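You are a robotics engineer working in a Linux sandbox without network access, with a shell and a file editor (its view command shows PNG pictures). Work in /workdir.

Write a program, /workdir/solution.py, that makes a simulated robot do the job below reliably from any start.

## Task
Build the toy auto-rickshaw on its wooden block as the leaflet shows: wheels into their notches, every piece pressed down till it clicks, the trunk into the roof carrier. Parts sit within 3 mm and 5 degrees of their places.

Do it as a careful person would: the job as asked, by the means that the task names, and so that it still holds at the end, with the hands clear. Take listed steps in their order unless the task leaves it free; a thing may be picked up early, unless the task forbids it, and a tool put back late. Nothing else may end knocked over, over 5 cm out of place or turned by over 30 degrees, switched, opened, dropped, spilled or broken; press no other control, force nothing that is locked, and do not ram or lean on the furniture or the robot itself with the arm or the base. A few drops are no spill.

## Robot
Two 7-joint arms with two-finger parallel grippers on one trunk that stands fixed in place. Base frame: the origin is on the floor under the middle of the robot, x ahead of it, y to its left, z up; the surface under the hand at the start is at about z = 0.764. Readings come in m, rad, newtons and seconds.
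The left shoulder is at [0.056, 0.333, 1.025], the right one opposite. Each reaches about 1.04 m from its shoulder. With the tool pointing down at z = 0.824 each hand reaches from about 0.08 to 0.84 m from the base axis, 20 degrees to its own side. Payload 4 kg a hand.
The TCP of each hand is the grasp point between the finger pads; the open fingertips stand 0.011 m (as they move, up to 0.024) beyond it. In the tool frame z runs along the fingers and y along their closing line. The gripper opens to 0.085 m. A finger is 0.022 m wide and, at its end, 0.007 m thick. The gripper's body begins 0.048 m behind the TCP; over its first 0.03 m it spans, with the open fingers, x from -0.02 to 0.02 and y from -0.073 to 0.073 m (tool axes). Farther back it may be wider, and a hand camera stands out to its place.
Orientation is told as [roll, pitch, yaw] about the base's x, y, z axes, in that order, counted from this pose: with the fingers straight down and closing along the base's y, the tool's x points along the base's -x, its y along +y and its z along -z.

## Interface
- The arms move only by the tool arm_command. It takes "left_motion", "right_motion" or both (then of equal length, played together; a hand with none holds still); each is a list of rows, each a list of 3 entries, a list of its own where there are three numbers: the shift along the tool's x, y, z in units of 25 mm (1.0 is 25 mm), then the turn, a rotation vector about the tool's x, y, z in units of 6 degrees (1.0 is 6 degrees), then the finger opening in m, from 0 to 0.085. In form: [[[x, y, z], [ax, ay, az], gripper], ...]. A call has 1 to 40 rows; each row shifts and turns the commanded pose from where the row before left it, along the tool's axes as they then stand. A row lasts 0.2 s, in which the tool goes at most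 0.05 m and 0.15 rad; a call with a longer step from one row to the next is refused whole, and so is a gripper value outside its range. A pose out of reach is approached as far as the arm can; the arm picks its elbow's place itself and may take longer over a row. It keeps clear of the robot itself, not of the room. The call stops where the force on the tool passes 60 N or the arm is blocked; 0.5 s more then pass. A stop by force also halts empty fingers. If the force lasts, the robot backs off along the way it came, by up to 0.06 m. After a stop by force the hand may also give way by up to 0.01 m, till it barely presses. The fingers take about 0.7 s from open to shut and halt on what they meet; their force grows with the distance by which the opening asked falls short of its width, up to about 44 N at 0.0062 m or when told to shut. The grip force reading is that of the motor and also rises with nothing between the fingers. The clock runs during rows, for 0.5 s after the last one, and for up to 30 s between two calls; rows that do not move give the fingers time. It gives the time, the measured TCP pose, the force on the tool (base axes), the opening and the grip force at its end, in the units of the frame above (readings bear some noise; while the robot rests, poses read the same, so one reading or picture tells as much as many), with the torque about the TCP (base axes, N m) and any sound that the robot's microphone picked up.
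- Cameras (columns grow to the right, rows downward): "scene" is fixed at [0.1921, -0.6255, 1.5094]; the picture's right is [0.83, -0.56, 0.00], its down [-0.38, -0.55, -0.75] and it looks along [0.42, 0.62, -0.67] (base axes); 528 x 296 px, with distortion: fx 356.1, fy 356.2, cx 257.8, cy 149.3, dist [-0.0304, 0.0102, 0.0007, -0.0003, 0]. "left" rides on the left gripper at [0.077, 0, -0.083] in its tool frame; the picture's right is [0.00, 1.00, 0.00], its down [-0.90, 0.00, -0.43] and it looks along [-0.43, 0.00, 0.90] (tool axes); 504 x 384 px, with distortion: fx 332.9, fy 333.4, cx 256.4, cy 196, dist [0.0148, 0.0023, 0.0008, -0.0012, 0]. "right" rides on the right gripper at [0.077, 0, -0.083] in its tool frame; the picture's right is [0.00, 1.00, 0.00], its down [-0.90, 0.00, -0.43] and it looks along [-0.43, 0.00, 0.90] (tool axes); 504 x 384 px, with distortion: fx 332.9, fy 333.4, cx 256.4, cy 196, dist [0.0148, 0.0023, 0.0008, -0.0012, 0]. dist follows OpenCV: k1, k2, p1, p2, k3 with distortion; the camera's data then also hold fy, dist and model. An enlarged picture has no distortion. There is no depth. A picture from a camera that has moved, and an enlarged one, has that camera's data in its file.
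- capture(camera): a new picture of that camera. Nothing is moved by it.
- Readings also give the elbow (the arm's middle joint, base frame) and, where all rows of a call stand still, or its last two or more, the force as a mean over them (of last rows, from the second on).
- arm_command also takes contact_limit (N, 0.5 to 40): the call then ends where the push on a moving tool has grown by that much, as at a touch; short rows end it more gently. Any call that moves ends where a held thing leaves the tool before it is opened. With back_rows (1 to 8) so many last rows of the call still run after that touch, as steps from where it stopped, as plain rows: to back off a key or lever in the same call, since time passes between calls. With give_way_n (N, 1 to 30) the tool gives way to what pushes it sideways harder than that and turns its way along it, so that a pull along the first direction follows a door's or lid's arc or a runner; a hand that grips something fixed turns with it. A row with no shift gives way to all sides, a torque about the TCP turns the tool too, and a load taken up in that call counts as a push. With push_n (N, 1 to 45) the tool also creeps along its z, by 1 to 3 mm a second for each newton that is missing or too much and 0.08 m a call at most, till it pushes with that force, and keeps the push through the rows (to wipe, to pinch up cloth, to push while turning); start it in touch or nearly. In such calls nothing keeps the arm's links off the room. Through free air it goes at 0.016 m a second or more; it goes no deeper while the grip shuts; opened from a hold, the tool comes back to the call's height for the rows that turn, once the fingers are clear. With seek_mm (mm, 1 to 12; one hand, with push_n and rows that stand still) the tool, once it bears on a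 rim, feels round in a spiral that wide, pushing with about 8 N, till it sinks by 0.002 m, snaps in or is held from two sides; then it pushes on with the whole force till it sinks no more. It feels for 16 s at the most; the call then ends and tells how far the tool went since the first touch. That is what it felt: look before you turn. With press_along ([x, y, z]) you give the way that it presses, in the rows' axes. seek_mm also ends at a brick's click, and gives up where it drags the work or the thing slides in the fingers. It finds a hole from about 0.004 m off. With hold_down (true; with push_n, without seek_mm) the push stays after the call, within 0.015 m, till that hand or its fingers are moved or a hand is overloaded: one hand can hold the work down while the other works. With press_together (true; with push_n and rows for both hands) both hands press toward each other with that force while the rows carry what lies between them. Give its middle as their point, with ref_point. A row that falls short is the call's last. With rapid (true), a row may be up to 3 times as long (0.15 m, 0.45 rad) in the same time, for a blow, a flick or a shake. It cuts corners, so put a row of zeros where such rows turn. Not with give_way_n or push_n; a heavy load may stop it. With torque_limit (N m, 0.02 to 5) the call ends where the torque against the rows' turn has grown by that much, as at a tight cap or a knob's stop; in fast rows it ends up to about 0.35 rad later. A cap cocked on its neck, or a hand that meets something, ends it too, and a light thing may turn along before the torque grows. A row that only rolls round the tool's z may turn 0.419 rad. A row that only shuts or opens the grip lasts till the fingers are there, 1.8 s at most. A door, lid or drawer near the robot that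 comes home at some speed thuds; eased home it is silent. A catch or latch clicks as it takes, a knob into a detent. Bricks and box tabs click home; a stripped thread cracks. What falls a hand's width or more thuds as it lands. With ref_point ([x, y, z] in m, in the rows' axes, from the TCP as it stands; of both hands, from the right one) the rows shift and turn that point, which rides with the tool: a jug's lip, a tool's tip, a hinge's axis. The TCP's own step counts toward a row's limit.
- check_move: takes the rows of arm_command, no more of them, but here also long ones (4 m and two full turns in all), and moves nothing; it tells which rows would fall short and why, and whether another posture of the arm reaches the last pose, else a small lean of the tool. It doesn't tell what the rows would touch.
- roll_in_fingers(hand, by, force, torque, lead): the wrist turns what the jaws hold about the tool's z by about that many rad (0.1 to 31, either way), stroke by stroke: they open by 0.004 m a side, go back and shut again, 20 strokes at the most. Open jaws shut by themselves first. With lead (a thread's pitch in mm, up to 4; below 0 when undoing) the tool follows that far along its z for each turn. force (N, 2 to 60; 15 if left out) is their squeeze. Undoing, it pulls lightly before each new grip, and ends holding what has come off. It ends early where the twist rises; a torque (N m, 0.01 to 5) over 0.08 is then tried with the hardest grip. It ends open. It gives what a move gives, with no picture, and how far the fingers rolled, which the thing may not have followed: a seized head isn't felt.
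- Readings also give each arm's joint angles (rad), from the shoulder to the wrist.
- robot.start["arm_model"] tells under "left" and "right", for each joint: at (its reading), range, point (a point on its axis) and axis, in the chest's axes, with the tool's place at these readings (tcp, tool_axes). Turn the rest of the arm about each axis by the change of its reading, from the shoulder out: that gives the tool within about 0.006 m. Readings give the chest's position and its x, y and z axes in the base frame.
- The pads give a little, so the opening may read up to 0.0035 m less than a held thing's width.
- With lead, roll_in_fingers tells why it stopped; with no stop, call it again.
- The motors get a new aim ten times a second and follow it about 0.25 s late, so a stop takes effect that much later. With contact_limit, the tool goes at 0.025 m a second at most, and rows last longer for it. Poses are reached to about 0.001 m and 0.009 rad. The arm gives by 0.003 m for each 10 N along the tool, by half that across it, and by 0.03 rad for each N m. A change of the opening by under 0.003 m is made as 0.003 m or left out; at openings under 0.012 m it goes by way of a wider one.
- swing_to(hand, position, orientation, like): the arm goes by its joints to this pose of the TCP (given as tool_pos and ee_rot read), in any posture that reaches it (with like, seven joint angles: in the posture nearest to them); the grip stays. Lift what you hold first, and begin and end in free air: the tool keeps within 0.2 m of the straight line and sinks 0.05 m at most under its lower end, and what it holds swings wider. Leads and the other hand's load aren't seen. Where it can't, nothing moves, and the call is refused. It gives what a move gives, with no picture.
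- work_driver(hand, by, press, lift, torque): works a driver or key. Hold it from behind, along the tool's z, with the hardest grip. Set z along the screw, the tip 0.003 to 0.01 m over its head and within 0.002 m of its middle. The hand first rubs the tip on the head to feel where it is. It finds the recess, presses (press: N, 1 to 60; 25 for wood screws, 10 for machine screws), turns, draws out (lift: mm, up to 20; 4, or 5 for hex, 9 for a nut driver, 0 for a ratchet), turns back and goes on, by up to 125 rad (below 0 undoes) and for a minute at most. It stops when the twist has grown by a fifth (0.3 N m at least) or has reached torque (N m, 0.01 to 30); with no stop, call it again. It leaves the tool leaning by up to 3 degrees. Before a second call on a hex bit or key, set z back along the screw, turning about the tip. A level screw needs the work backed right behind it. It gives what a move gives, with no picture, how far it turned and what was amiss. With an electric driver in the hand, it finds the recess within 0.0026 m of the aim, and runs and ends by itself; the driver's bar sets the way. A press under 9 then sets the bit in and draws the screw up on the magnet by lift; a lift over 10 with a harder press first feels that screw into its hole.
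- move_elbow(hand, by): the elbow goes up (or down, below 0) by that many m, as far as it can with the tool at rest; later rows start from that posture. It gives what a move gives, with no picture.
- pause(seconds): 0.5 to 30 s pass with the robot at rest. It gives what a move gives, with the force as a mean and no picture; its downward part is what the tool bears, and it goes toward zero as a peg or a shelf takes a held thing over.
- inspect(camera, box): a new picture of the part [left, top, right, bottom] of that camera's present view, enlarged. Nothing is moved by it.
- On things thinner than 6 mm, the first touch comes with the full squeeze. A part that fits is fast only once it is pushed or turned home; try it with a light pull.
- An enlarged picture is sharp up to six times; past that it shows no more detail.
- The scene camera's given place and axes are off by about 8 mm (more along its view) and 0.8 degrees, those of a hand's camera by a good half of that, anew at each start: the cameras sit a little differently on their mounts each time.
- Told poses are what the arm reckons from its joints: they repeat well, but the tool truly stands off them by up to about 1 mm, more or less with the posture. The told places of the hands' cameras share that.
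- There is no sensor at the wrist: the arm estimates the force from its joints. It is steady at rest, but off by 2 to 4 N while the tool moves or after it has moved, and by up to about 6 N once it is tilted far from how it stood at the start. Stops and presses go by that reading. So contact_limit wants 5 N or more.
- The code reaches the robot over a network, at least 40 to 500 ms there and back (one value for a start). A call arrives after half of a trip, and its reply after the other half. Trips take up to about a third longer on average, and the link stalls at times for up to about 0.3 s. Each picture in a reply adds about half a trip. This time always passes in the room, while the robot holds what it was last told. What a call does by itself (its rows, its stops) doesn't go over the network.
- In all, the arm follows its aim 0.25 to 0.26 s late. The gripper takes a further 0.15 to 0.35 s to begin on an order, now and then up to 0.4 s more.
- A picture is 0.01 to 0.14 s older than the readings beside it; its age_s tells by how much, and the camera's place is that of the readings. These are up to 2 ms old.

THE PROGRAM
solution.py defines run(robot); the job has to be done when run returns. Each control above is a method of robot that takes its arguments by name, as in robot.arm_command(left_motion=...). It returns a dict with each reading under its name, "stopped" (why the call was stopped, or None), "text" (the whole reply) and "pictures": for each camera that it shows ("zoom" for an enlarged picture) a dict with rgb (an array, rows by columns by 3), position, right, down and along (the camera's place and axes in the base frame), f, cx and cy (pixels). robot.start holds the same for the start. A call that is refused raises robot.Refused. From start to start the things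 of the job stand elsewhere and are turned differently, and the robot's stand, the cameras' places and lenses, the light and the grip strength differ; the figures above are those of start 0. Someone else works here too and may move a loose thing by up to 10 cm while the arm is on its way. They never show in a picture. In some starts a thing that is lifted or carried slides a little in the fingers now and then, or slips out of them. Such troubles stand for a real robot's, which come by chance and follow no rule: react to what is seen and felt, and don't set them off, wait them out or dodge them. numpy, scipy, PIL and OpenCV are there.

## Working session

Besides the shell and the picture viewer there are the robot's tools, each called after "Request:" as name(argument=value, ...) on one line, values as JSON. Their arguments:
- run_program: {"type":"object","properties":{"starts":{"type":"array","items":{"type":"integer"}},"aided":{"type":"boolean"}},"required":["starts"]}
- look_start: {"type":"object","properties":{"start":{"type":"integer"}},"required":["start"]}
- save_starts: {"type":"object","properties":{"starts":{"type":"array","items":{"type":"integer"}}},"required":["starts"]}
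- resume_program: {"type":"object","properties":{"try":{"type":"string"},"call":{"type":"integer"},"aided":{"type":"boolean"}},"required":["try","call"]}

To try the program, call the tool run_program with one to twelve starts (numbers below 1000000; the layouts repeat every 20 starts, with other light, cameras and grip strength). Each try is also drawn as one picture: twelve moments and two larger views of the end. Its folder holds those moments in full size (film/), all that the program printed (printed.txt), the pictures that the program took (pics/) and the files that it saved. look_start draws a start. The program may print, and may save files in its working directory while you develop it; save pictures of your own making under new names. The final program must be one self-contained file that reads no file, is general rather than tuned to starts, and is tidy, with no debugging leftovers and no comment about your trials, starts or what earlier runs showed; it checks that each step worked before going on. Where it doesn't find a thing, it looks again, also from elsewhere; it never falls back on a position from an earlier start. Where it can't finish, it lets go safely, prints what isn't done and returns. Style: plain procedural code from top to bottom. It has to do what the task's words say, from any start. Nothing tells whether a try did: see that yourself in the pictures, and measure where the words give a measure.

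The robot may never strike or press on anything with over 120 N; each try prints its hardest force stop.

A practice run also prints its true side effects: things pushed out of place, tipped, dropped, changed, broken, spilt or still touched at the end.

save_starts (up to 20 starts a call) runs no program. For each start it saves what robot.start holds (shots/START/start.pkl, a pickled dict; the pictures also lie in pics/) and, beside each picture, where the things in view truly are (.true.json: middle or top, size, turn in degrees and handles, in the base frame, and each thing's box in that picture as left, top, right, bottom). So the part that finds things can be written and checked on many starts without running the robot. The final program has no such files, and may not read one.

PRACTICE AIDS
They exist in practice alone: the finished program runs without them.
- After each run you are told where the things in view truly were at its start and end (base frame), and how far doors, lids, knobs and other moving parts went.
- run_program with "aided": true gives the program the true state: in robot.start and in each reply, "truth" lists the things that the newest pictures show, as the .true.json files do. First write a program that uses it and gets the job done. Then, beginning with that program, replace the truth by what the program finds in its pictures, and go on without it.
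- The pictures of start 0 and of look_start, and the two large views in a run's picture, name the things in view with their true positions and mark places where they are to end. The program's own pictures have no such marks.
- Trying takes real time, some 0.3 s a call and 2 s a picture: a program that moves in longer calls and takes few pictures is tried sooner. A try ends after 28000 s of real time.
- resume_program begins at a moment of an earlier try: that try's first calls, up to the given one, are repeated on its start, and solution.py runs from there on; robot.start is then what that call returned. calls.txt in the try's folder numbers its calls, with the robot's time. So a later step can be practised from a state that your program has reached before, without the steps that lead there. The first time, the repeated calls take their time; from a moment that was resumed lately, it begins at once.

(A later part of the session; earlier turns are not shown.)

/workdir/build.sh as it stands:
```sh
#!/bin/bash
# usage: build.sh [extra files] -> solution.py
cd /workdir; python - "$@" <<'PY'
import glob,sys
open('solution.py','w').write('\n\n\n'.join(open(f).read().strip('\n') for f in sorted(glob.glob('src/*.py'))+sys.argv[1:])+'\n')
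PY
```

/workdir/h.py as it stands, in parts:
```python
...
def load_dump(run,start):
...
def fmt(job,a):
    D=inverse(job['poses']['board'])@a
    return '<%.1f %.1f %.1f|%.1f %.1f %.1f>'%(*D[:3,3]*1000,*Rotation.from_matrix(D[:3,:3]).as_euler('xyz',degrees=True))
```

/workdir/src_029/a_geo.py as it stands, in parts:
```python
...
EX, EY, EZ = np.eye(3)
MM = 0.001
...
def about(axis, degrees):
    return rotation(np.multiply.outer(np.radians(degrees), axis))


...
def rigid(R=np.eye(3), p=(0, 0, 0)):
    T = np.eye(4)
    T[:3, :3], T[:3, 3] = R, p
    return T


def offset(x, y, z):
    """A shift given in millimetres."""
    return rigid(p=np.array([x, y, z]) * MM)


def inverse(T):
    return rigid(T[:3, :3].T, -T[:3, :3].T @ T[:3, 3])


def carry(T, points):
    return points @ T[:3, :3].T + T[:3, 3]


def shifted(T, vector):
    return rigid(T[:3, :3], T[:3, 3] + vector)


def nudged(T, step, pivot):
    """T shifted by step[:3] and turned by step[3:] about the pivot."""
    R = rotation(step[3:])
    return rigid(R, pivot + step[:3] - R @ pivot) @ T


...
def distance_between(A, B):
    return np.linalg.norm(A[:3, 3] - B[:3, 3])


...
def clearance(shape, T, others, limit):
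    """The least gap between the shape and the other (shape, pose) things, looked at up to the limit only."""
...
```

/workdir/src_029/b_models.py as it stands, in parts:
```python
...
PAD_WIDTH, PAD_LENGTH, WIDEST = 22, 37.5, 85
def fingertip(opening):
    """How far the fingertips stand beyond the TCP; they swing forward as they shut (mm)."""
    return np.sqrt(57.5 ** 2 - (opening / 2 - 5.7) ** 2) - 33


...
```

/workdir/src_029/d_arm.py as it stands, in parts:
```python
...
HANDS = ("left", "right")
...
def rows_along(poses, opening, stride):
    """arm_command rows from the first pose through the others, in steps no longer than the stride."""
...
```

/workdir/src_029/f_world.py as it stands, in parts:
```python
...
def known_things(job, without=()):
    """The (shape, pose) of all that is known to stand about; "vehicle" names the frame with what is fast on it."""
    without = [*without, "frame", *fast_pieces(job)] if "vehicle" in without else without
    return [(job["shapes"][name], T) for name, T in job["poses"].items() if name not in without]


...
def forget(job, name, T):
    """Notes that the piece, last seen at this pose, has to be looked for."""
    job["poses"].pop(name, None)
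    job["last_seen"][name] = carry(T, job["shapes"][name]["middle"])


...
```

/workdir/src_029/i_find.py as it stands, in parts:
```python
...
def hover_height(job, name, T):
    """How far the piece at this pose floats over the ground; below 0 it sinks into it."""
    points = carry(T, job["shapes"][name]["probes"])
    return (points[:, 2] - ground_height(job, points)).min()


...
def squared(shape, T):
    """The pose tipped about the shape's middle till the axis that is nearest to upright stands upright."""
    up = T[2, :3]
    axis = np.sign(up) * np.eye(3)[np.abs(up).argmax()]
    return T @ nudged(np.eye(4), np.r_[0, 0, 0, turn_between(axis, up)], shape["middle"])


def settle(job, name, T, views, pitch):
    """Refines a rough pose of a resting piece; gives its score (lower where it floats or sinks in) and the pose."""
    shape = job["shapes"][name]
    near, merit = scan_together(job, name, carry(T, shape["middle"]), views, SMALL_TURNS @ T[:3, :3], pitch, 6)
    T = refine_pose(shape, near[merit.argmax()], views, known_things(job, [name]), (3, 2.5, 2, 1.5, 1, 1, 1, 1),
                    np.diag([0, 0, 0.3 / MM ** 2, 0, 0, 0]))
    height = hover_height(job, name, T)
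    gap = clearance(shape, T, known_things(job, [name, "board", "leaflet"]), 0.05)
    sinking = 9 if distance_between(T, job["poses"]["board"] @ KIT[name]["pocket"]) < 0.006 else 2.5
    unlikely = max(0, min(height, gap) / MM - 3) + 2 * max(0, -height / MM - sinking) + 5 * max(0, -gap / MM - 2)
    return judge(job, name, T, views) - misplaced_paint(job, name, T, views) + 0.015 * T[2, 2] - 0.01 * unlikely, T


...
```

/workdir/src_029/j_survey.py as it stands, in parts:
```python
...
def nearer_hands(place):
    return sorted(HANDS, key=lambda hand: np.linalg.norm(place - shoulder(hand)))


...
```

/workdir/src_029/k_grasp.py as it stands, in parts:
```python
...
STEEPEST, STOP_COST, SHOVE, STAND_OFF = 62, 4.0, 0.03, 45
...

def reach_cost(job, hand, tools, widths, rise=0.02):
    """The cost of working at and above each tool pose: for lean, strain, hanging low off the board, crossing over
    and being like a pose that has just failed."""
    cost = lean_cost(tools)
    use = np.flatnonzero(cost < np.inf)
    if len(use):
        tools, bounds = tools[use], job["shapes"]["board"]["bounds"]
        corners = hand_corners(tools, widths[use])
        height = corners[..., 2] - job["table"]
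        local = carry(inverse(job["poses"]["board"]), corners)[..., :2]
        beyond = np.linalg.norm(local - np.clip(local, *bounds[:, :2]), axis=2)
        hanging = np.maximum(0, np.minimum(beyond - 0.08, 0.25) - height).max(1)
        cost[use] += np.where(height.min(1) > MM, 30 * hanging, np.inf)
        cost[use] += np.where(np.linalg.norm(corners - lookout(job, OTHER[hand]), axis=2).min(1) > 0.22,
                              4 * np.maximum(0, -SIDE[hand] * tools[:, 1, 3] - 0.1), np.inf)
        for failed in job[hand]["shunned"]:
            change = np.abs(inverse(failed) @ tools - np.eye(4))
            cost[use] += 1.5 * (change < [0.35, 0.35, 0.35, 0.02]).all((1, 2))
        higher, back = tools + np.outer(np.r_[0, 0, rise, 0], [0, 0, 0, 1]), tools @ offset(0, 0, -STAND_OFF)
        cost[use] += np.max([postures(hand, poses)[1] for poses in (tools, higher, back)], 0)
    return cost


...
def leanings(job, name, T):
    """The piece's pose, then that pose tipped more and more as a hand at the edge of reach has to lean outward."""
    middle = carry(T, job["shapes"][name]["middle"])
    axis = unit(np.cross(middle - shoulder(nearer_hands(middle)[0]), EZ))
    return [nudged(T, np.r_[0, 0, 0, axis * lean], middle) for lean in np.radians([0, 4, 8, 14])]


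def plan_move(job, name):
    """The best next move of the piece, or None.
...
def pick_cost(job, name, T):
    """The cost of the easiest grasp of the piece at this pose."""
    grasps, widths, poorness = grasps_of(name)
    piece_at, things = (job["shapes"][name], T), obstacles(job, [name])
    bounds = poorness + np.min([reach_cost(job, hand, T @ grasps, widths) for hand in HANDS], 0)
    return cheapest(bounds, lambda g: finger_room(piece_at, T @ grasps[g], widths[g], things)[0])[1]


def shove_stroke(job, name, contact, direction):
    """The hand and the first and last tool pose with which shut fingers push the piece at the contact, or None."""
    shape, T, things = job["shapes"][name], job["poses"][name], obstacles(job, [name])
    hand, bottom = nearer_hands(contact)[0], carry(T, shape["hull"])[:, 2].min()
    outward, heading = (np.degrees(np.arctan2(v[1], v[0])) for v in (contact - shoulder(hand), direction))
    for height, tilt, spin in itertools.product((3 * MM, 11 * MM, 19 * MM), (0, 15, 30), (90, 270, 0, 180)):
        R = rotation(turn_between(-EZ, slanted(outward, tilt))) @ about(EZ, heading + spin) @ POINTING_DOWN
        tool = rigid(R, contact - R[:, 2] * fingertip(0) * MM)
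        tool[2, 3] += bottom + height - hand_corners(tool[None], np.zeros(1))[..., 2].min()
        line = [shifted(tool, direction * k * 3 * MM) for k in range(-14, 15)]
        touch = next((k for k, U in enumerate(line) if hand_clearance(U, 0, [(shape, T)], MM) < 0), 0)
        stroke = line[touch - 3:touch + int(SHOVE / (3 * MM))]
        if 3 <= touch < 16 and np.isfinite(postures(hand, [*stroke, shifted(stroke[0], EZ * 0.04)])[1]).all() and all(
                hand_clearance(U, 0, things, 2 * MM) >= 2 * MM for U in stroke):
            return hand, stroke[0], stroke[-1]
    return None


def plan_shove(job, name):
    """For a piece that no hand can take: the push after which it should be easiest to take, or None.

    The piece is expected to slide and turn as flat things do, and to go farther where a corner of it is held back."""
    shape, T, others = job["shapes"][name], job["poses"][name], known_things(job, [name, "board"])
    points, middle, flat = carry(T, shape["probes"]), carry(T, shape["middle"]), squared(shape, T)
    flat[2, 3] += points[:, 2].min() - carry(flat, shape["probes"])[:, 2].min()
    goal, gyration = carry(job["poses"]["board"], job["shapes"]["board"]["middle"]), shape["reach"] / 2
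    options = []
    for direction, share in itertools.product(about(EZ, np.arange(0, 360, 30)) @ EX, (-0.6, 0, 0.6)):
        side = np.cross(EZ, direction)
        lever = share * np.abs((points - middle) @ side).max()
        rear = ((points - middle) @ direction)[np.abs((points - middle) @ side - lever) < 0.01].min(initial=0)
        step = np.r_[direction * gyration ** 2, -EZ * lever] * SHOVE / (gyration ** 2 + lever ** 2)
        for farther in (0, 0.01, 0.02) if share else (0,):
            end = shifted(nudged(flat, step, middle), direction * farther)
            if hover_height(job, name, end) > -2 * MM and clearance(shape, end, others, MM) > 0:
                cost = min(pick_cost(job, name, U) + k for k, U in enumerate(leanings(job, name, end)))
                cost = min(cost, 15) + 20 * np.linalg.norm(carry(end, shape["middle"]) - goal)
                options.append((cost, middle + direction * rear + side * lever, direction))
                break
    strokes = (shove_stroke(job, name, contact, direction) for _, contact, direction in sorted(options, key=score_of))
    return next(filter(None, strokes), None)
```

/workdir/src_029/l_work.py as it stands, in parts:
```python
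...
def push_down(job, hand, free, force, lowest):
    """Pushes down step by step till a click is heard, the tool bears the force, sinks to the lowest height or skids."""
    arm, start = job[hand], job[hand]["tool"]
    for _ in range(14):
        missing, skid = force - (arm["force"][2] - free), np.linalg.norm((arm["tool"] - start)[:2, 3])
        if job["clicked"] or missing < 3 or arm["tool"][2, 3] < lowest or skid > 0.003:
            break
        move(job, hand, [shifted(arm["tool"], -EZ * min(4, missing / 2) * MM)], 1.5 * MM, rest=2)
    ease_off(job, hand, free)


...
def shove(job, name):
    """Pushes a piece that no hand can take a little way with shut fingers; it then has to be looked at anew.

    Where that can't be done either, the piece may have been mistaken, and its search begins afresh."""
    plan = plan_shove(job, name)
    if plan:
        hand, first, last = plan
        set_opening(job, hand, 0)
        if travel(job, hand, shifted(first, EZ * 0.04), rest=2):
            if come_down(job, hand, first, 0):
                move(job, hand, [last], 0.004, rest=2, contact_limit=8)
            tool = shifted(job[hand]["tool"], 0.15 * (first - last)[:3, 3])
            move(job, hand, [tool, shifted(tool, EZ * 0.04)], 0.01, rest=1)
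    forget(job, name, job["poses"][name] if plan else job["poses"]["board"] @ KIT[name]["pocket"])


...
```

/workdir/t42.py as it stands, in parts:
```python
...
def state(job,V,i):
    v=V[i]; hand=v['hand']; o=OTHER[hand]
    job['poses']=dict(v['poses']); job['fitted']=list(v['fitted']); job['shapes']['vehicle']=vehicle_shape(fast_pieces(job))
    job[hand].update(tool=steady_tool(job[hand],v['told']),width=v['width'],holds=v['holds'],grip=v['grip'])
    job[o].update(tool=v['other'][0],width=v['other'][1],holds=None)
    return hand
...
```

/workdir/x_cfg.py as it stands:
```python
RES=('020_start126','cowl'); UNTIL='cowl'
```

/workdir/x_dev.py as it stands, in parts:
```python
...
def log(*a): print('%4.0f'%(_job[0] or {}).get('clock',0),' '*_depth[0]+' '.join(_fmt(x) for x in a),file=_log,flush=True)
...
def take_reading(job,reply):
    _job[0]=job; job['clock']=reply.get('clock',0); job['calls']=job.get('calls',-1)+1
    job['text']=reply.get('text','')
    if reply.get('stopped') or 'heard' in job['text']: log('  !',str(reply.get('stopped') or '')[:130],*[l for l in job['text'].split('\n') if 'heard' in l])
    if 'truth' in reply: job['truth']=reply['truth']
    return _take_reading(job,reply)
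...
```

```bash
cd /workdir && sed -n 1,86p src/b_models.py | cut -c1-150; sed -n 100,150p src/b_models.py; grep -n "def clearance" -A28 src/a_geo.py; grep -n "def load_dump" -A22 h.py
```

```text
# ---------------------------------------------------------------- the kit
# Vehicle axes: x forward, z up, origin in the mouth of the frame's main socket. A piece's origin is its peg's root.

def pair(make):
    return [make(-1), make(1)]


def frame_model():
    solids = [box((-50, 55), 72, (-16, 0), "grey"), box((-125.3, -117.3), 54, (-16, 0), "grey"),
              box((55, 77), 40, (-16, 0), "grey")]
    for back, notch, front, inner, outer in ((-125.3, -85.3, -50, 27, 36), (77, 105.2, 118.2, 9, 18)):
        for y in ((inner, outer), (-inner, -outer)):
            solids.append(box((back, front), y, (-16, -8), "grey"))
            solids += [prism([(end, -8), (end, 0), (notch + s * 5.2, 0), (notch + s * 3.8, -2), (notch + s * 3.8, -8)],
                             y, "grey") for end, s in ((back, -1), (front, 1))]
    return solids, mouth((0, 0, 0), 40.8, 24.8) + mouth((66, 0, 0), 10.8, 22.8)


def tyre(y):
    return [turned(1, [(y - 7.5, 22), (y - 4.5, 24.9), (y + 4.5, 24.9), (y + 7.5, 22)], "black", sides=28),
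            turned(1, [(y - 7.8, 15), (y + 7.8, 15)], "yellow", sides=20)]


def axle_model():
    return tyre(-45.5) + tyre(45.5) + [turned(1, [(-45, 3.5), (45, 3.5)], "chrome", sides=12)], []


def wheel_model():
    return tyre(0) + [turned(1, [(-17, 3.5), (17, 3.5)], "chrome", sides=12)], []


def floor_model():
    sockets = [(-115, 0, 10.6, 40.6), (-76, 0, 24.6, 30.6), (7, 0, 16.6, 22.6), (30, 0, 8.6, 8.6),
               (46.5, 0, 9.6, 40.6), (-8, 48, 60.6, 4.6), (-8, -48, 60.6, 4.6)]
    return ([box((-55, 55), 110, (0, 9), "green"), box((-125, -55), 74, (0, 9), "green"),
             box((-17, -9), 55.6, (6, 43.2), "green", 1.9), peg(40, 24, "green")],
            [rim for x, y, length, width in sockets for rim in mouth((x, y, 9), length, width)])


def mudguard_model():
    cheek = [(10, 0), (45.5, 0), (59.7, 19.7), (59.7, 21), (48.1, 25), (10, 25)]
    return ([box((-8.9, 48.1), 35.7, (25, 35), "green"), box((-8.9, 10), 35.7, (0, 25), "green"), peg(10, 22, "green"),
             prism([(48.1, 35), (61.1, 30.5), (68.5, 19.6), (66.3, 17.8), (48.1, 25)], 35.7, "green"),
             *pair(lambda s: prism(cheek, (s * 17.85, s * 13.85), "green"))], mouth((31.9, 0, 35), 10.6, 10.6))


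def headlamp_model():
    return [turned(0, [(-11.1, 5.9), (-4.1, 10.8), (8.2, 10.8)], "chrome", (0, 0, 13.9)),
            turned(0, [(8.2, 10), (10.6, 7.6), (12, 2)], "yellow", (0, 0, 13.9)),
            box(14, 14, (0, 6), "grey", 0.6), peg(10, 10, "chrome")], []


def driver_seat_model():
    return [box(24, 33.8, (0, 24), "tan", 4), peg(16, 22, "tan")], []


def passenger_seat_model():
    return [box((-22.8, 18.8), 67.4, (0, 21.7), "red", 3.6), box((-22.8, -12.2), 67.4, (17, 55.7), "red", 3.6),
            peg(24, 30, "red")], []


def handlebar_model():
    return [box(10.2, 10.8, (0, 51), "black", 0.6), turned(1, [(-17, 4.1), (17, 4.1)], "black", (0, 0, 53), 16),
            peg(8, 8, "black"), *pair(lambda s: turned(1, [(s * 17, 5.1), (s * 33, 5.1)], "red", (0, 0, 53), 16))], []


def shell_model():
    return ([box(20, 109.8, (51, 89.2), "black"), box(20, 109.8, (17, 51), "green"), box(20, 73, (0, 17), "green"),
             peg(10, 40, "green"), box((-10.6, -9), 60.5, (60, 80), "white"), box((-10.6, -9), 106, (42, 47), "yellow"),
             *pair(lambda s: box((-11, -9), (s * 36, s * 50), (24, 32), "red")),
             *pair(lambda s: box((10, 56.4), (s * 50.4, s * 54.7), (17, 51), "green")),
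             *pair(lambda s: prism([(10, 51), (42.4, 51), (27, 88.8), (10, 88.8)], (s * 50.4, s * 54.7), "black"))],
            mouth((0, 0, 89.2), 10.6, 36.8))


def cowl_model():
    return ([box(17, 83.9, (40, 49), "green"), box(17, 83.9, (0, 42.5), "green", 2.2), peg(9, 40, "green"),
             box((7, 8.9), 80, (32.5, 38), "yellow"),
             *pair(lambda s: box((7, 9), (s * 28, s * 38), (18.3, 26.3), "yellow"))], mouth((0, 0, 49), 4.6, 48.6))


def windscreen_model():
    return [box(6, 82, (0, 5.8), "black"), box(6, 82, (35, 39.8), "black"), peg(4, 48, "black"),
            *pair(lambda s: box(6, (s * 35, s * 41), (5.8, 35), "black"))], []


            *pair(lambda s: box(56, (s * 20, s * 27), (3.8, 13.3), "white"))], []


def trunk_model():
    return [box(54, 37.6, (0.3, 25.7), "blue", 1.6),
            *pair(lambda s: box((s * 13.7, s * 16.3), 38.4, (0, 26), "yellow", 1))], []


BOARD_TOP, TRAY_TOP, TABLE_TOP = -33, -25, -41


def board_model():
    fittings = [((-410, -155), (-109.5, 196.5), TRAY_TOP), ((160, 400), (-109.5, 196.5), TRAY_TOP),
                ((105, 160), (97, 153), TRAY_TOP), ((-88, -81.5), (88, 201), -28), ((-49, -42.5), (88, 201), -28),
                ((2.5, 9.5), (124.5, 168), -28), ((41, 48), (124.5, 168), -28), ((7.5, 43), (127.5, 136.5), -20.7),
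                ((7.5, 43), (154, 165), -20.7), ((-57.7, 62.2), 87.5, -17), ((-125.4, -114.5), 69, -17),
                ((-135.6, -125.5), 59, -11), *pair(lambda s: ((-50, 62.2), (s * 36.3, s * 43.8), -11)),
                *pair(lambda s: ((56, 62.2), (s * 21, s * 36.3), -11))]
    return [box((-424, 415), (-119, 210), (TABLE_TOP, BOARD_TOP), "wood"),
            *[box(x, y, (BOARD_TOP, top), "walnut") for x, y, top in fittings]], []


def leaflet_model():
    """The sheet as if it lay flat, its lower edge along x."""
    cells = [mouth((x, y, 0), 101.6, 88.4) for x in (-152.4, -50.8, 50.8, 152.4) for y in (51.2, 139.6, 228)]
    return [box(423, (-1, 299), (-4, 0), "paper")], [rim for cell in cells for rim in cell]


HALF_TURN = [np.eye(4), rigid(about(EZ, 180))]
ROLLING = [rigid(about(EZ, flip) @ about(EY, spin)) for flip in (0, 180) for spin in range(0, 360, 15)]


def piece(model, place, pocket, pinches, twins=(np.eye(4),), clicks=True, caught=5.2):
    """place and pocket: where the origin goes and where the board keeps it. twins: turns that leave it the same.

    A pinch is (closing axis, x range, y range, z range): a box whose two faces across that axis the pads may hold.
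    caught: the height over its place below which it has surely got past the rim."""
    return dict(model=model, place=offset(*place), pocket=offset(*pocket), pinches=pinches, twins=twins, clicks=clicks,
                caught=(caught if clicks else 3) * MM)


DOOR_PINCHES = [(1, 85, 5, (0, 81)), (2, (32, 43), 5, (0, 81)), (2, (-43, -32), 5, (0, 81))]
KIT = {
    "rear axle": piece(axle_model, (-85.3, 0, -4.8), (-65.3, 145, -8),
                       [(0, 7, 60, 2), (1, 34, (38, 53), 34), (0, 50, (41, 50), 2)], ROLLING, False),
    "front wheel": piece(wheel_model, (105.2, 0, -4.8), (25, 145, -8),
                         [(1, 20, 15.4, (6, 21)), (0, 50, 9, 2)], ROLLING, False),
    "floor": piece(floor_model, (0, 0, 0.2), (-240, -50, TRAY_TOP),
                   [(0, (-17, -9), 52, (9, 41)), (1, (-16, -10), 55.6, (9, 41)), (1, (-125, -55), 74, (0, 9)),
                    (1, 40, 24, (-6, 0)), (2, 110, 110, (0, 9))]),
    "mudguard": piece(mudguard_model, (66, 0, 0.2), (-195.1, 145, TRAY_TOP),
242:def clearance(shape, T, others, limit):
243-    """The least gap between the shape and the other (shape, pose) things, looked at up to the limit only."""
244-    gap = limit
245-    middle = carry(T, shape["middle"])
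246-    for other, U in others:
247-        local = (middle - U[:3, 3]) @ U[:3, :3]
248-        if np.linalg.norm(local - np.clip(local, *other["bounds"])) > shape["reach"] + limit:
249-            continue
250-        between = inverse(U) @ T
251-        for body, points in ((other, carry(between, shape["probes"])),
252-                             (shape, carry(inverse(between), other["probes"]))):
253-            near = ((points > body["bounds"][0] - limit) & (points < body["bounds"][1] + limit)).all(1)
254-            if near.any():
255-                gap = min(gap, depth_outside(body, points[near]).min())
256-    return gap
41:def load_dump(run,start):
42-    D=pickle.load(open(f'/workdir/runs/{run}_start{start}/dump.pkl','rb'))
43-    job=dict(table=D['table'],poses=dict(D['poses']),fitted=[],survey=[],clicks=0,shapes={n:shape_of(e['model']) for n,e in KIT.items()})
44-    job['shapes'].update(frame=shape_of(frame_model),board=shape_of(board_model,4.0),leaflet=shape_of(leaflet_model,6.0))
45-    job['shapes']['vehicle']=job['shapes']['frame']; job['last_seen']={}
46-    for h in HANDS: job[h]=dict(D[h],holds=None,shunned=[])
47-    class Lazy(dict):
48-        def __missing__(s,i):
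49-            p=D['pics'][i]
50-            v=dict(make_view(dict(rgb=cv2.imdecode(p['jpg'],1),f=p['f'],cx=p['c'][0],cy=p['c'][1])),hand=p['hand'],told=p['told'],width=min(85,p['width']),id=i,poses=p['poses'],holds=p['holds'],grip=p['grip'])
51-            v['other']=p.get('other'); v['fitted']=p.get('fitted')
52-            place_view(job[p['hand']],v,[(x,p['other'][0]) for x in hand_shapes(p['other'][1])] if 'other' in p else ()); s[i]=v; return v
53-    V=Lazy(); job['survey']=[V[i] for i in D['survey']]; job['npics']=len(D['pics'])
54-    keep=job['poses']; job['poses']={n:keep['board']@e['pocket'] for n,e in KIT.items()}|{n:keep[n] for n in('board','frame')}
55-    for h in HANDS if D["survey"] else (): learn_backdrop(job,h,[v for v in job["survey"][:-2] if v["hand"]==h])
56-    job['poses']=keep
57-    return job,V
58-def fmt(job,a):
59-    D=inverse(job['poses']['board'])@a
60-    return '<%.1f %.1f %.1f|%.1f %.1f %.1f>'%(*D[:3,3]*1000,*Rotation.from_matrix(D[:3,:3]).as_euler('xyz',degrees=True))
```

```bash
cd /workdir && python - <<'E'
p='src/i_find.py'; s=open(p).read()
old=s[s.index('    height = hover_height(job, name, T)\n    gap = clearance'):s.index('    sinking = 9')]
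new='''    height, others = hover_height(job, name, T), known_things(job, [name, "board", "leaflet"])
    if any(other is shape and distance_between(T, U) < 0.004 for other, U in others):
        return 0, T
    gap = clearance(shape, T, others, 0.05)
'''
s=s.replace(old,new)
s=s.replace('''    """Refines a rough pose of a resting piece; gives its score (lower where it floats or sinks in) and the pose."""''','''    """Refines a rough pose of a resting piece; gives its score and the pose.

    The score is lower where the piece floats or sinks in, and nil where another piece of its kind is known to be."""''')
open(p,'w').write(s)
p='src/k_grasp.py'; s=open(p).read()
s=s.replace('''    hand, bottom = nearer_hands(contact)[0], carry(T, shape["hull"])[:, 2].min()
''','''    hand, levels = nearer_hands(contact)[0], carry(T, shape["hull"])[:, 2]
''')
s=s.replace('''    for height, tilt, spin in itertools.product((3 * MM, 11 * MM, 19 * MM), (0, 15, 30), (90, 270, 0, 180)):
''','''    heights = np.arange(levels.min() + 3 * MM, max(levels.max() - 2 * MM, levels.min() + 4 * MM), 4 * MM)
    for height, tilt, spin in itertools.product(heights, (0, 15, 30), (90, 270, 0, 180)):
''')
s=s.replace("tool[2, 3] += bottom + height - hand_corners","tool[2, 3] += height - hand_corners")
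open(p,'w').write(s)
E
cat >> h.py <<'E'
def board_pose(job,text):
    x=np.array(text.strip('<>').replace('|',' ').split(),float)
    return job['poses']['board']@rigid(Rotation.from_euler('xyz',x[3:],degrees=True).as_matrix(),x[:3]*MM)
E
cat > t51.py <<'E'
# t51.py RUN START picid "piece" "<pose>" : plan offline
from t42 import *
run,st,i,name,pose=sys.argv[1:6]
job,V=load_dump(run,int(st)); state(job,V,int(i))
for h in HANDS: job[h]['holds']=None
job['poses'][name]=board_pose(job,pose)
t=time.time(); p=plan_move(job,name); print('plan',p and (p['hand'],p['kind'],p['width']),'%.0fs'%(time.time()-t))
t=time.time(); p=plan_shove(job,name); print('shove',p and (p[0],fmt(job,p[1]@offset(0,0,fingertip(0))),fmt(job,p[2]@offset(0,0,fingertip(0)))),'%.0fs'%(time.time()-t))
E
export OMP_NUM_THREADS=1; python t51.py 029 272 228 "right door" "<-24.0 113.0 -25.0|56.8 5.6 9.2>"; python t15.py 029 272 227 228 229 >/dev/null 2>&1; cat t15.py | head -20
```

```text
plan None 24s
shove None 0s
from h import *
run,start=sys.argv[1:3]
job,V=load_dump(run,int(start))
ims=[]
for a in sys.argv[3:]:
    i,*nm=a.split(':'); v=V[int(i)]
    items=[]
    if 'h' in nm:
        items=[(job['shapes'][v['holds']],steady_tool(job[v['hand']],v['told'])@v['grip'])] if v['holds'] else [(job['shapes'][v['other'][2]],v['other'][0]@v['other'][3])]
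    items+=[(job['shapes'][n],v['poses'][n]) for n in job['shapes'] if n in v['poses'] and any(x in n for x in nm if x!='h')]
    im=draw(v,items); cv2.putText(im,str(i),(5,20),0,0.6,(0,0,255),2); ims.append(im)
n=3 if len(ims)>4 else 2
while len(ims)%n: ims.append(np.zeros_like(ims[0]))
ims=[cv2.resize(i,(504,383)) for i in ims]
cv2.imwrite('pics/t.png',np.vstack([np.hstack(ims[k:k+n]) for k in range(0,len(ims),n)]))
```

View /workdir/pics/t.png

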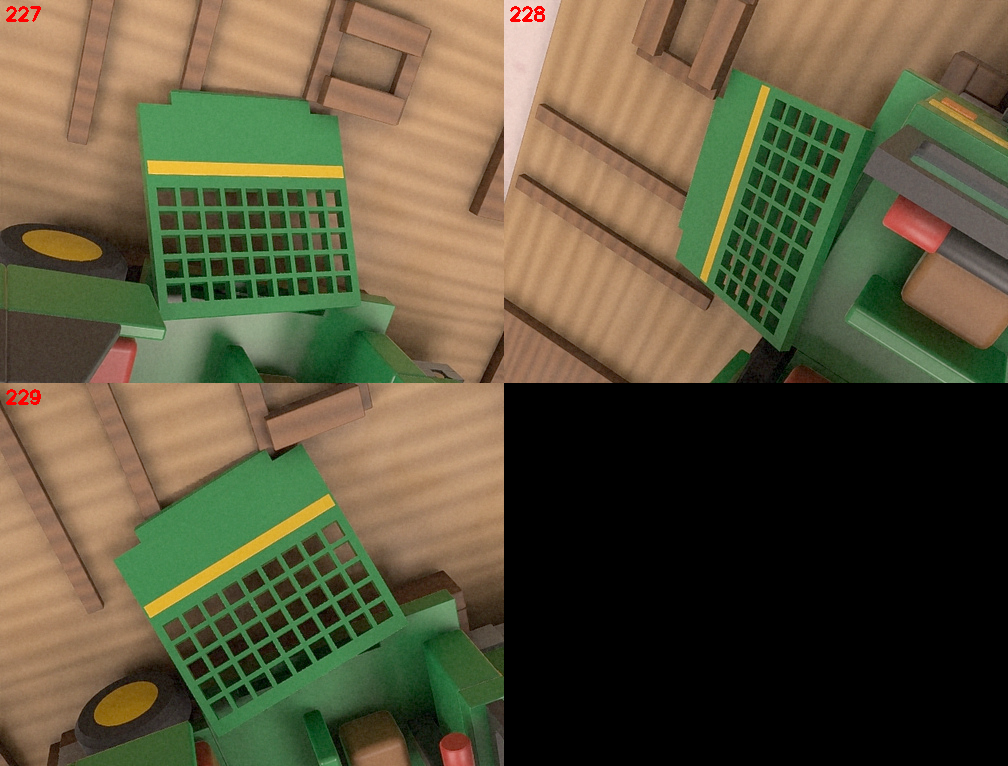

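```bash
cd /workdir && python - <<'E'
p='src/k_grasp.py'; s=open(p).read()
a=s.index('def plan_shove')
s=s[:a]+'''def plan_shove(job, name):
    """For a piece that no hand can take: the push after which it should be easiest to take, or None.

    The piece is expected to slide and turn as flat things do, and to go farther where a corner of it is held back.
    Pushes that would run it into something come last, and none is made twice."""
    shape, T, others = job["shapes"][name], job["poses"][name], known_things(job, [name, "board"])
    points, middle, flat = carry(T, shape["probes"]), carry(T, shape["middle"]), squared(shape, T)
    flat[2, 3] += points[:, 2].min() - carry(flat, shape["probes"])[:, 2].min()
    goal, gyration = carry(job["poses"]["board"], job["shapes"]["board"]["middle"]), shape["reach"] / 2

    def jam(end):
        return max(0, -hover_height(job, name, end) - 2 * MM, -clearance(shape, end, others, MM) - MM)

    options = []
    for direction, share in itertools.product(about(EZ, np.arange(0, 360, 30)) @ EX, (-0.6, 0, 0.6)):
        side = np.cross(EZ, direction)
        lever = share * np.abs((points - middle) @ side).max()
        rear = ((points - middle) @ direction)[np.abs((points - middle) @ side - lever) < 0.01].min(initial=0)
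        step = np.r_[direction * gyration ** 2, -EZ * lever] * SHOVE / (gyration ** 2 + lever ** 2)
        end = min((shifted(nudged(flat, step, middle), direction * farther)
                   for farther in ((0, 0.01, 0.02) if share else (0,))), key=jam)
        cost = 20 + jam(end) / MM if jam(end) else min(15, *(pick_cost(job, name, U) + k
                                                             for k, U in enumerate(leanings(job, name, end))))
        cost += 20 * np.linalg.norm(carry(end, shape["middle"]) - goal)
        options.append((cost, middle + direction * rear + side * lever, direction))
    strokes = (shove_stroke(job, name, contact, direction) for _, contact, direction in sorted(options, key=score_of))
    return next((stroke for stroke in strokes if stroke and not like_shunned(job, stroke[0], stroke[1][None])[0]), None)
'''
s=s.replace('''        for failed in job[hand]["shunned"]:
            change = np.abs(inverse(failed) @ tools - np.eye(4))
            cost[use] += 1.5 * (change < [0.35, 0.35, 0.35, 0.02]).all((1, 2))
''','''        cost[use] += 1.5 * like_shunned(job, hand, tools)
''')
s=s.replace('''def reach_cost(''','''def like_shunned(job, hand, tools):
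    """For each tool pose, how many of the poses at which the hand has just failed are like it."""
    changes = [np.abs(inverse(failed) @ tools - np.eye(4)) for failed in job[hand]["shunned"]]
    return sum((change < [0.35, 0.35, 0.35, 0.02]).all((-1, -2)) for change in changes)


def reach_cost(''',1)
s=s.replace("not like_shunned(job, stroke[0], stroke[1][None])[0])","not like_shunned(job, *stroke[:2]))")
open(p,'w').write(s)
p='src/l_work.py'; s=open(p).read()
s=s.replace('''        hand, first, last = plan
        set_opening''','''        hand, first, last = plan
        job[hand]["shunned"].append(first)
        set_opening''')
s=s.replace("for _ in range(14):\n        if giver","for _ in range(24):\n        if giver")
open(p,'w').write(s)
E
export OMP_NUM_THREADS=1; python t51.py 029 272 228 "right door" "<-24.0 113.0 -25.0|56.8 5.6 9.2>"; cat res.sh x_res.py; grep -n "==" runs/029_start272/log.txt | tail -2; awk '$0~/^ *[0-9]+/' runs/029_start272/calls.txt | awk '{print}' | grep -n " 13[45][0-9]\.\| 13[45][0-9] " | head
```

```text
plan None 24s
shove ('left', '<-46.4 133.4 -25.9|180.0 0.0 30.1>', '<-28.3 102.3 -25.9|180.0 0.0 30.1>') 17s
#!/bin/bash
# usage: res.sh run_start piece until [extra.py] -> builds a resume program, prints the call number
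echo "RES=('$1','${2// /_}'); UNTIL='$3'" > x_cfg.py; ./build.sh x_dev.py x_cfg.py x_res.py $4; grep "== $2" runs/$1/log.txt
def run(robot):
    job=pickle.load(open('/workdir/runs/%s/ck_%s.pkl'%RES,'rb')); base=pickle.load(open('/workdir/runs/%s/base.pkl'%RES[0],'rb'))
    job.update(robot=robot,survey=[],shapes={name: shape_of(entry["model"]) for name, entry in KIT.items()})
    job["shapes"].update(frame=shape_of(frame_model), board=shape_of(board_model, 4.0), leaflet=shape_of(leaflet_model, 6.0),vehicle=vehicle_shape(fast_pieces(job)))
    for h in HANDS: job[h]['evidence']=base[h].astype(np.float32)
    _job[0]=job
    try:
        if 'before' in globals(): before(job)
        for name in itertools.chain(*STEPS):
            if not fit_piece(job,name) or name==UNTIL: break
    except Exception: log('CRASH'); traceback.print_exc(file=_log); _log.flush()
    log('END fitted',len(job['fitted'])); dump(job)
185: 896 == windscreen call 434 rss 278 frame [492 3.9 805]
197: 946 == right door call 458 rss 291 frame [492 4.1 805]
593:593 1341.2 s arm_command
594:594 1341.5 s inspect
595:595 1345.3 s arm_command
596:596 1345.7 s inspect
597:597 1348.8 s arm_command
598:598 1349.2 s inspect
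```

```bash
cd /workdir && cat > t52.py <<'E'
from t42 import *
import h as H
run,st,i,name,pose=sys.argv[1:6]
job,V=load_dump(run,int(st)); state(job,V,int(i))
for h in HANDS: job[h]['holds']=None
job['poses'][name]=board_pose(job,pose); B=inverse(job['poses']['board'])
_s=H.shove_stroke
def ss(job,name,contact,direction):
    t=time.time(); r=_s(job,name,contact,direction); d=B[:3,:3]@direction
    print('dir %.0f'%np.degrees(np.arctan2(d[1],d[0])),carry(B,contact)*1000,r and fmt(job,r[1]@offset(0,0,fingertip(0))),'%.1fs'%(time.time()-t)); return None
H.shove_stroke=ss
_sorted=sorted
def srt(o,key=None):
    r=_sorted(o,key=key)
    if key is score_of: print(np.round([x[0] for x in r],1))
    return r
H.sorted=srt
H.plan_shove(job,name)
E
export OMP_NUM_THREADS=1; python t52.py 029 272 228 "right door" "<-24.0 113.0 -25.0|56.8 5.6 9.2>" | head -24; sed -n '/^def fingertip/,$p' src/b_models.py
```

```text
[24.2 24.3 29.4 30.9 31.  31.1 31.1 31.1 31.2 31.3 31.5 31.5 31.6 39.8 39.8 40.  40.  40.  40.  40.  40.1 40.1 40.1 40.2 40.2 40.3 40.3 40.3 40.3 40.3 40.4 40.4 40.5 40.5 40.5 40.7]
dir 150 [33.9  53.62 -4.97] None 1.1s
dir 150 [-6.52 38.65 -4.97] None 1.1s
dir 60 [-65.11  70.4   -4.97] None 1.1s
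dir 30 [-58.41  59.03  -4.97] None 1.3s
dir 30 [-65.72  90.65  -4.97] None 1.1s
dir 90 [-47.22  38.75  -4.97] None 1.0s
dir 90 [13.09 47.69 -4.97] None 1.1s
dir 120 [-27.56  39.36  -4.97] None 1.0s
dir 120 [ 4.97 44.82 -4.97] None 1.4s
dir 120 [35.51 53.73 -4.97] None 1.3s
dir 60 [-44.66  35.1   -4.97] None 1.1s
dir 60 [-0.31 41.36 -4.97] None 1.4s
dir 90 [-17.07  42.82  -4.97] None 1.3s
dir -60 [-38.88 120.44  -4.97] <-46.4 133.4 -25.9|180.0 0.0 30.1> 0.2s
dir -90 [-17.22 122.18  -4.97] <-17.2 137.2 -29.9|-180.0 0.0 -179.9> 0.0s
dir -60 [-66.86 107.13  -4.97] None 1.0s
dir -60 [ -6.3  125.82  -4.97] <-10.8 133.6 -21.9|180.0 0.0 120.1> 0.3s
dir -90 [-47.37 117.27  -4.97] <-47.4 135.3 -25.9|180.0 0.0 90.1> 0.1s
dir -90 [ 12.94 123.95  -4.97] None 0.8s
dir -30 [-64.59 110.23  -4.97] <-80.2 119.2 -21.9|180.0 0.0 60.1> 0.2s
dir -120 [  7.17 125.26  -4.97] None 0.8s
dir -30 [-65.42  72.5   -4.97] None 0.9s
dir -30 [-26.01 126.26  -4.97] <-41.6 135.2 -25.9|180.0 0.0 60.1> 0.1s
def fingertip(opening):
    """How far the fingertips stand beyond the TCP; they swing forward as they shut (mm)."""
    return np.sqrt(57.5 ** 2 - (opening / 2 - 5.7) ** 2) - 33


def open_pads_model():
    tip = fingertip(WIDEST)
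    outline = [(s * (7.4 + 3.6 * np.cos(a)), tip - 3.6 + 3.6 * np.sin(a))
               for s in (-1, 1) for a in np.radians([0, 30, 60, 90])]
    outline += pair(lambda s: (s * PAD_WIDTH / 2, tip - PAD_LENGTH))
    return [*pair(lambda s: prism(outline, (s * 42.7, s * 44.5), "black")),
            *pair(lambda s: prism(outline, (s * 44.5, s * 49.7), "grey"))], []


@functools.cache
def finger_shape(opening):
    y, tip = opening / 2, fingertip(opening)

    def link(outline, width, s):
        return solid([(x, s * out, z) for out, z in outline for x in span(width)], "black")

    solids = []
    for s in (-1, 1):
        solids += [box(PAD_WIDTH, (s * y, s * (y + 7)), (tip - PAD_LENGTH, tip), "black"),
                   box(15, (s * (y + 7), s * (y + 13.5)), (tip - PAD_LENGTH, tip - 6), "black"),
                   link([(y, tip - 37.5), (y + 14, tip - 35), (y + 31, tip - 38), (y + 33, tip - 56),
                         (y - 3, tip - 56)], 28, s),
                   link([(y - 3, tip - 54), (y + 33, tip - 54), (67, -62), (69, -93), (6, -93), (6, -70)], 39, s)]
    return build_shape(solids, pitch=3.0)


def wrist_model():
    palm = [(x, s * y, z) for x in (-17, 17) for s in (-1, 1) for y, z in ((20, -45), (42, -76), (42, -95))]
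    return [solid(palm, "black"), turned(2, [(-78, 22), (-95, 39), (-150, 39)], "black", sides=8),
            turned(2, [(-150, 48), (-350, 48)], "black", sides=8), box((-54, -30), 54, (-122, -82), "black"),
            prism([(30, -125), (30, -100), (58, -84), (80, -74), (98, -104), (76, -118)], 34, "black")], []


def hand_shapes(opening):
    return finger_shape(round(opening)), shape_of(wrist_model, 8.0)
```

```bash
cd /workdir && sed -i 's/@ EX, (-0.6, 0, 0.6)):/@ EX, (-0.6, -0.3, 0, 0.3, 0.6)):/' src/k_grasp.py && export OMP_NUM_THREADS=1 && python t52.py 029 272 228 "right door" "<-24.0 113.0 -25.0|56.8 5.6 9.2>" | head -26 | grep -v None
cat > x_stress.py <<'E'
CAP=4200
_rng=[None]; _drops={}
_move_plain=move
def move(job,hand,poses,*a,**k):
    arm=job[hand]; name=arm['holds']
    if _rng[0] is None and 'survey' in job and job['survey']: _rng[0]=np.random.default_rng(int(abs(job['poses']['frame'][0,3])*1e7)%100000)
    if name and sys._getframe(1).f_code.co_name=='travel' and _drops.get(name,0)<2:
        rows=rows_along([arm['tool'],*poses],arm['opening'],0.045)
        if 6<len(rows) and _rng[0].random()<(0.55,0.3)[_drops.get(name,0)]:
            _drops[name]=_drops.get(name,0)+1
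            n=int(min(len(rows),38)*(0.25+0.75*_rng[0].random())); rows=rows[:n]
            wide=min(WIDEST,arm['width']+12)*MM
            rows[-1][2]=wide; rows+=[[[0,0,0],[0,0,0],wide]]*2
            take_reading(job,job['robot'].arm_command(**{hand+'_motion':rows}))
            log('DROP',name,arm['tool']@arm['grip'])
            take_reading(job,job['robot'].arm_command(**{hand+'_motion':[[[0,0,0],[0,0,0],0]]}))
            return 'dropped'
    return _move_plain(job,hand,poses,*a,**k)
E
./build.sh x_dev.py x_stress.py
```

```text
[24.2 24.2 24.3 24.3 24.4 24.5 29.4 29.4 30.9 31.  31.1 31.1 31.1 31.1 31.1 31.1 31.2 31.3 31.5 31.5 31.5 31.5 31.6 39.8 39.8 39.9 39.9 39.9 39.9 40.  40.  40.  40.  40.  40.1 40.1 40.1
 40.1 40.1 40.1 40.1 40.2 40.2 40.3 40.3 40.3 40.3 40.3 40.3 40.3 40.4 40.4 40.4 40.4 40.5 40.5 40.5 40.6 40.6 40.7]
dir 90 [-32.14  40.23  -4.97] <-32.1 19.2 14.1|180.0 0.0 0.1> 0.9s
dir -60 [-38.88 120.44  -4.97] <-46.4 133.4 -25.9|180.0 0.0 30.1> 0.1s
```

```bash
cd /workdir && cat > x_tr.py <<'E'
CAP=9000
def before(job):
    take_reading(job,job['robot'].start)
    for h in HANDS: job[h].update(opening=WIDEST if job[h]['width']>80 else job[h]['width'],stays=False,holds=None)
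    forget(job,'right door',job['poses']['board']@offset(-20,80,-40))
E
./res.sh 029_start272 "right door" "left door" x_tr.py
```

```text
 946 == right door call 458 rss 291 frame [492 4.1 805]
```

Request:
resume_program(try="029_start272", call=598)

```text
start 272: the program ran to its end; ended at 1728 s after 128 calls; force stops 0; side effects: none; picture: runs/030_start272/film.png
truly, at the start (base frame, m): rear axle middle [0.635, 0.071, 0.797], turned -90.0 degrees; front wheel middle [0.691, -0.028, 0.797], turned 4.0 degrees; toy trunk middle [0.535, -0.37, 0.793], turned -90.0 degrees; toy floor middle [0.44, 0.28, 0.798], turned -90.0 degrees; front mudguard middle [0.677, 0.142, 0.791], turned -170.0 degrees; toy headlamp middle [0.555, 0.189, 0.789], turned -90.0 degrees; passenger seat middle [0.555, 0.382, 0.804], turned -90.0 degrees; driver seat middle [0.555, 0.3, 0.788], turned -90.0 degrees; toy handlebar middle [0.555, 0.245, 0.806], turned -90.0 degrees; front cowl middle [0.729, -0.287, 0.777], turned 0.0 degrees; toy windscreen middle [0.615, -0.225, 0.796], turned -90.0 degrees; rear shell middle [0.615, -0.359, 0.821], turned -90.0 degrees; grille door middle [0.66, 0.36, 0.817], turned -90.0 degrees; grille door middle [0.62, 0.36, 0.817], turned -90.0 degrees; toy canopy middle [0.44, -0.273, 0.792], turned -90.0 degrees; roof carrier middle [0.687, -0.139, 0.783], turned 50.0 degrees
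truly, at the end (base frame, m): rear axle middle [0.49, 0.088, 0.8], turned -90.0 degrees; front wheel middle [0.49, -0.103, 0.8], turned 90.0 degrees; toy trunk middle [0.536, -0.372, 0.793], turned -90.0 degrees; toy floor middle [0.49, 0.038, 0.824], turned -90.0 degrees; front mudguard middle [0.49, -0.093, 0.82], turned -90.0 degrees; toy headlamp middle [0.49, -0.096, 0.85], turned -88.0 degrees; passenger seat middle [0.49, 0.081, 0.84], turned -90.0 degrees; driver seat middle [0.49, -0.004, 0.824], turned -90.0 degrees; toy handlebar middle [0.49, -0.027, 0.841], turned 90.0 degrees; front cowl middle [0.49, -0.044, 0.836], turned -90.0 degrees; toy windscreen middle [0.49, -0.044, 0.881], turned -90.0 degrees; rear shell middle [0.49, 0.094, 0.856], turned -90.0 degrees; grille door middle [0.538, 0.01, 0.852], turned -90.0 degrees; grille door middle [0.442, 0.011, 0.852], turned 90.0 degrees; toy canopy middle [0.441, -0.274, 0.792], turned -90.0 degrees; roof carrier middle [0.688, -0.14, 0.783], turned 50.0 degrees
```

```bash
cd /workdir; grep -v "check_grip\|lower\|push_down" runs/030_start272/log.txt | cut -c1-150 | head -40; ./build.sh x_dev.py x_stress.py
```

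```text
1349 == right door call 459 rss 186 frame [492 4.1 805]
1376   study right door v3.. True 0.578 <-24.2 113.0 -25.3|57.0 5.9 9.3>
1376  search right door -> True
1376  PLAN right door <-24.2 113.0 -25.3|57.0 5.9 9.3> NONE
1376  SHOVE [left <-32.2 19.1 37.9|180.0 0.0 0.1> <-32.3 55.1 37.9|180.0 0.0 0.1>]
1418    ! stopped in row 7 (left hand): the force on the tool changed by as much as was asked; the commanded pose now lies on the row's line
1418  shove {contact_limit:8} at [-32.2, 39.3, 13.5] F [1.7, -1.1, 0.8] w0.0 
1446   study right door v9.. True 0.576 <-10.3 118.2 -26.6|56.3 2.4 -2.0>
1446  search right door -> True
1446  PLAN right door <-10.3 118.2 -26.6|56.3 2.4 -2.0> NONE
1446  SHOVE [right <50.2 71.1 22.3|180.0 0.0 60.1> <18.9 89.1 22.3|180.0 0.0 60.1>]
1520   study right door v15.. True 0.692 <-14.3 123.7 -26.5|-53.7 -2.4 157.9>
1520  search right door -> True
1520  PLAN right door <-14.3 123.7 -26.5|-53.7 -2.4 157.9> r w81 come85 go0 tilt 32>43 tip(47 -2 40) lean8 HANDOVER <257.3 -3.9 105.7|-45.0 20.8 101.4
1555   track v18 0.54 (0.5 -0.3 -0.2|-0.2 -0.0 0.0)
1561     ! stopped in row 1 (right hand): the held thing left the tool; the commanded pose is now the measured one
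1561   set_opening {} at [-82.1, 104.1, -5.7] F [-1.2, 0.4, -1.1] w0.0 
1565  pick_up right door -> False
1593   study right door v22.. True 0.546 <16.8 98.4 -11.0|75.6 -25.6 -59.3>
1593  search right door -> True
1593  PLAN right door <16.8 98.4 -11.0|75.6 -25.6 -59.3> r w81 come85 go0 tilt 14>45 tip(37 -0 40) lean0 HANDOVER <255.6 -4.5 104.0|40.9 -20.7 -77.7> 
1616   track v25 0.53 (-0.4 0.3 0.7|0.2 -0.3 -0.4)
1624  pick_up right door -> True
1628  hold_out right door -> True
1629  PLAN right door <255.3 -2.8 101.0|40.9 -21.4 -77.0> l w5 come17 go17 tilt 45>0 tip(-0 0 57) lean0 0s
1640   track v30 0.69 (0.5 -1.0 0.0|-1.0 0.1 0.1)
1650  pick_up right door -> True
1679     !  heard: snap
1683  insert right door -> True
1683 fit_piece right door -> True
1683 == left door call 565 rss 236 frame [491 3.5 805]
1683  PLAN left door <-355.3 170.5 -25.1|-0.0 0.0 0.1> l w5 come17 go17 tilt 0>0 tip(-0 0 57) lean0 1s
1688   track v39 0.75 (-0.2 -1.0 0.0|0.3 0.1 0.1)
1696  pick_up left door -> True
1723     !  heard: snap
1728  insert left door -> True
1728 fit_piece left door -> True
1728 END fitted 13
```

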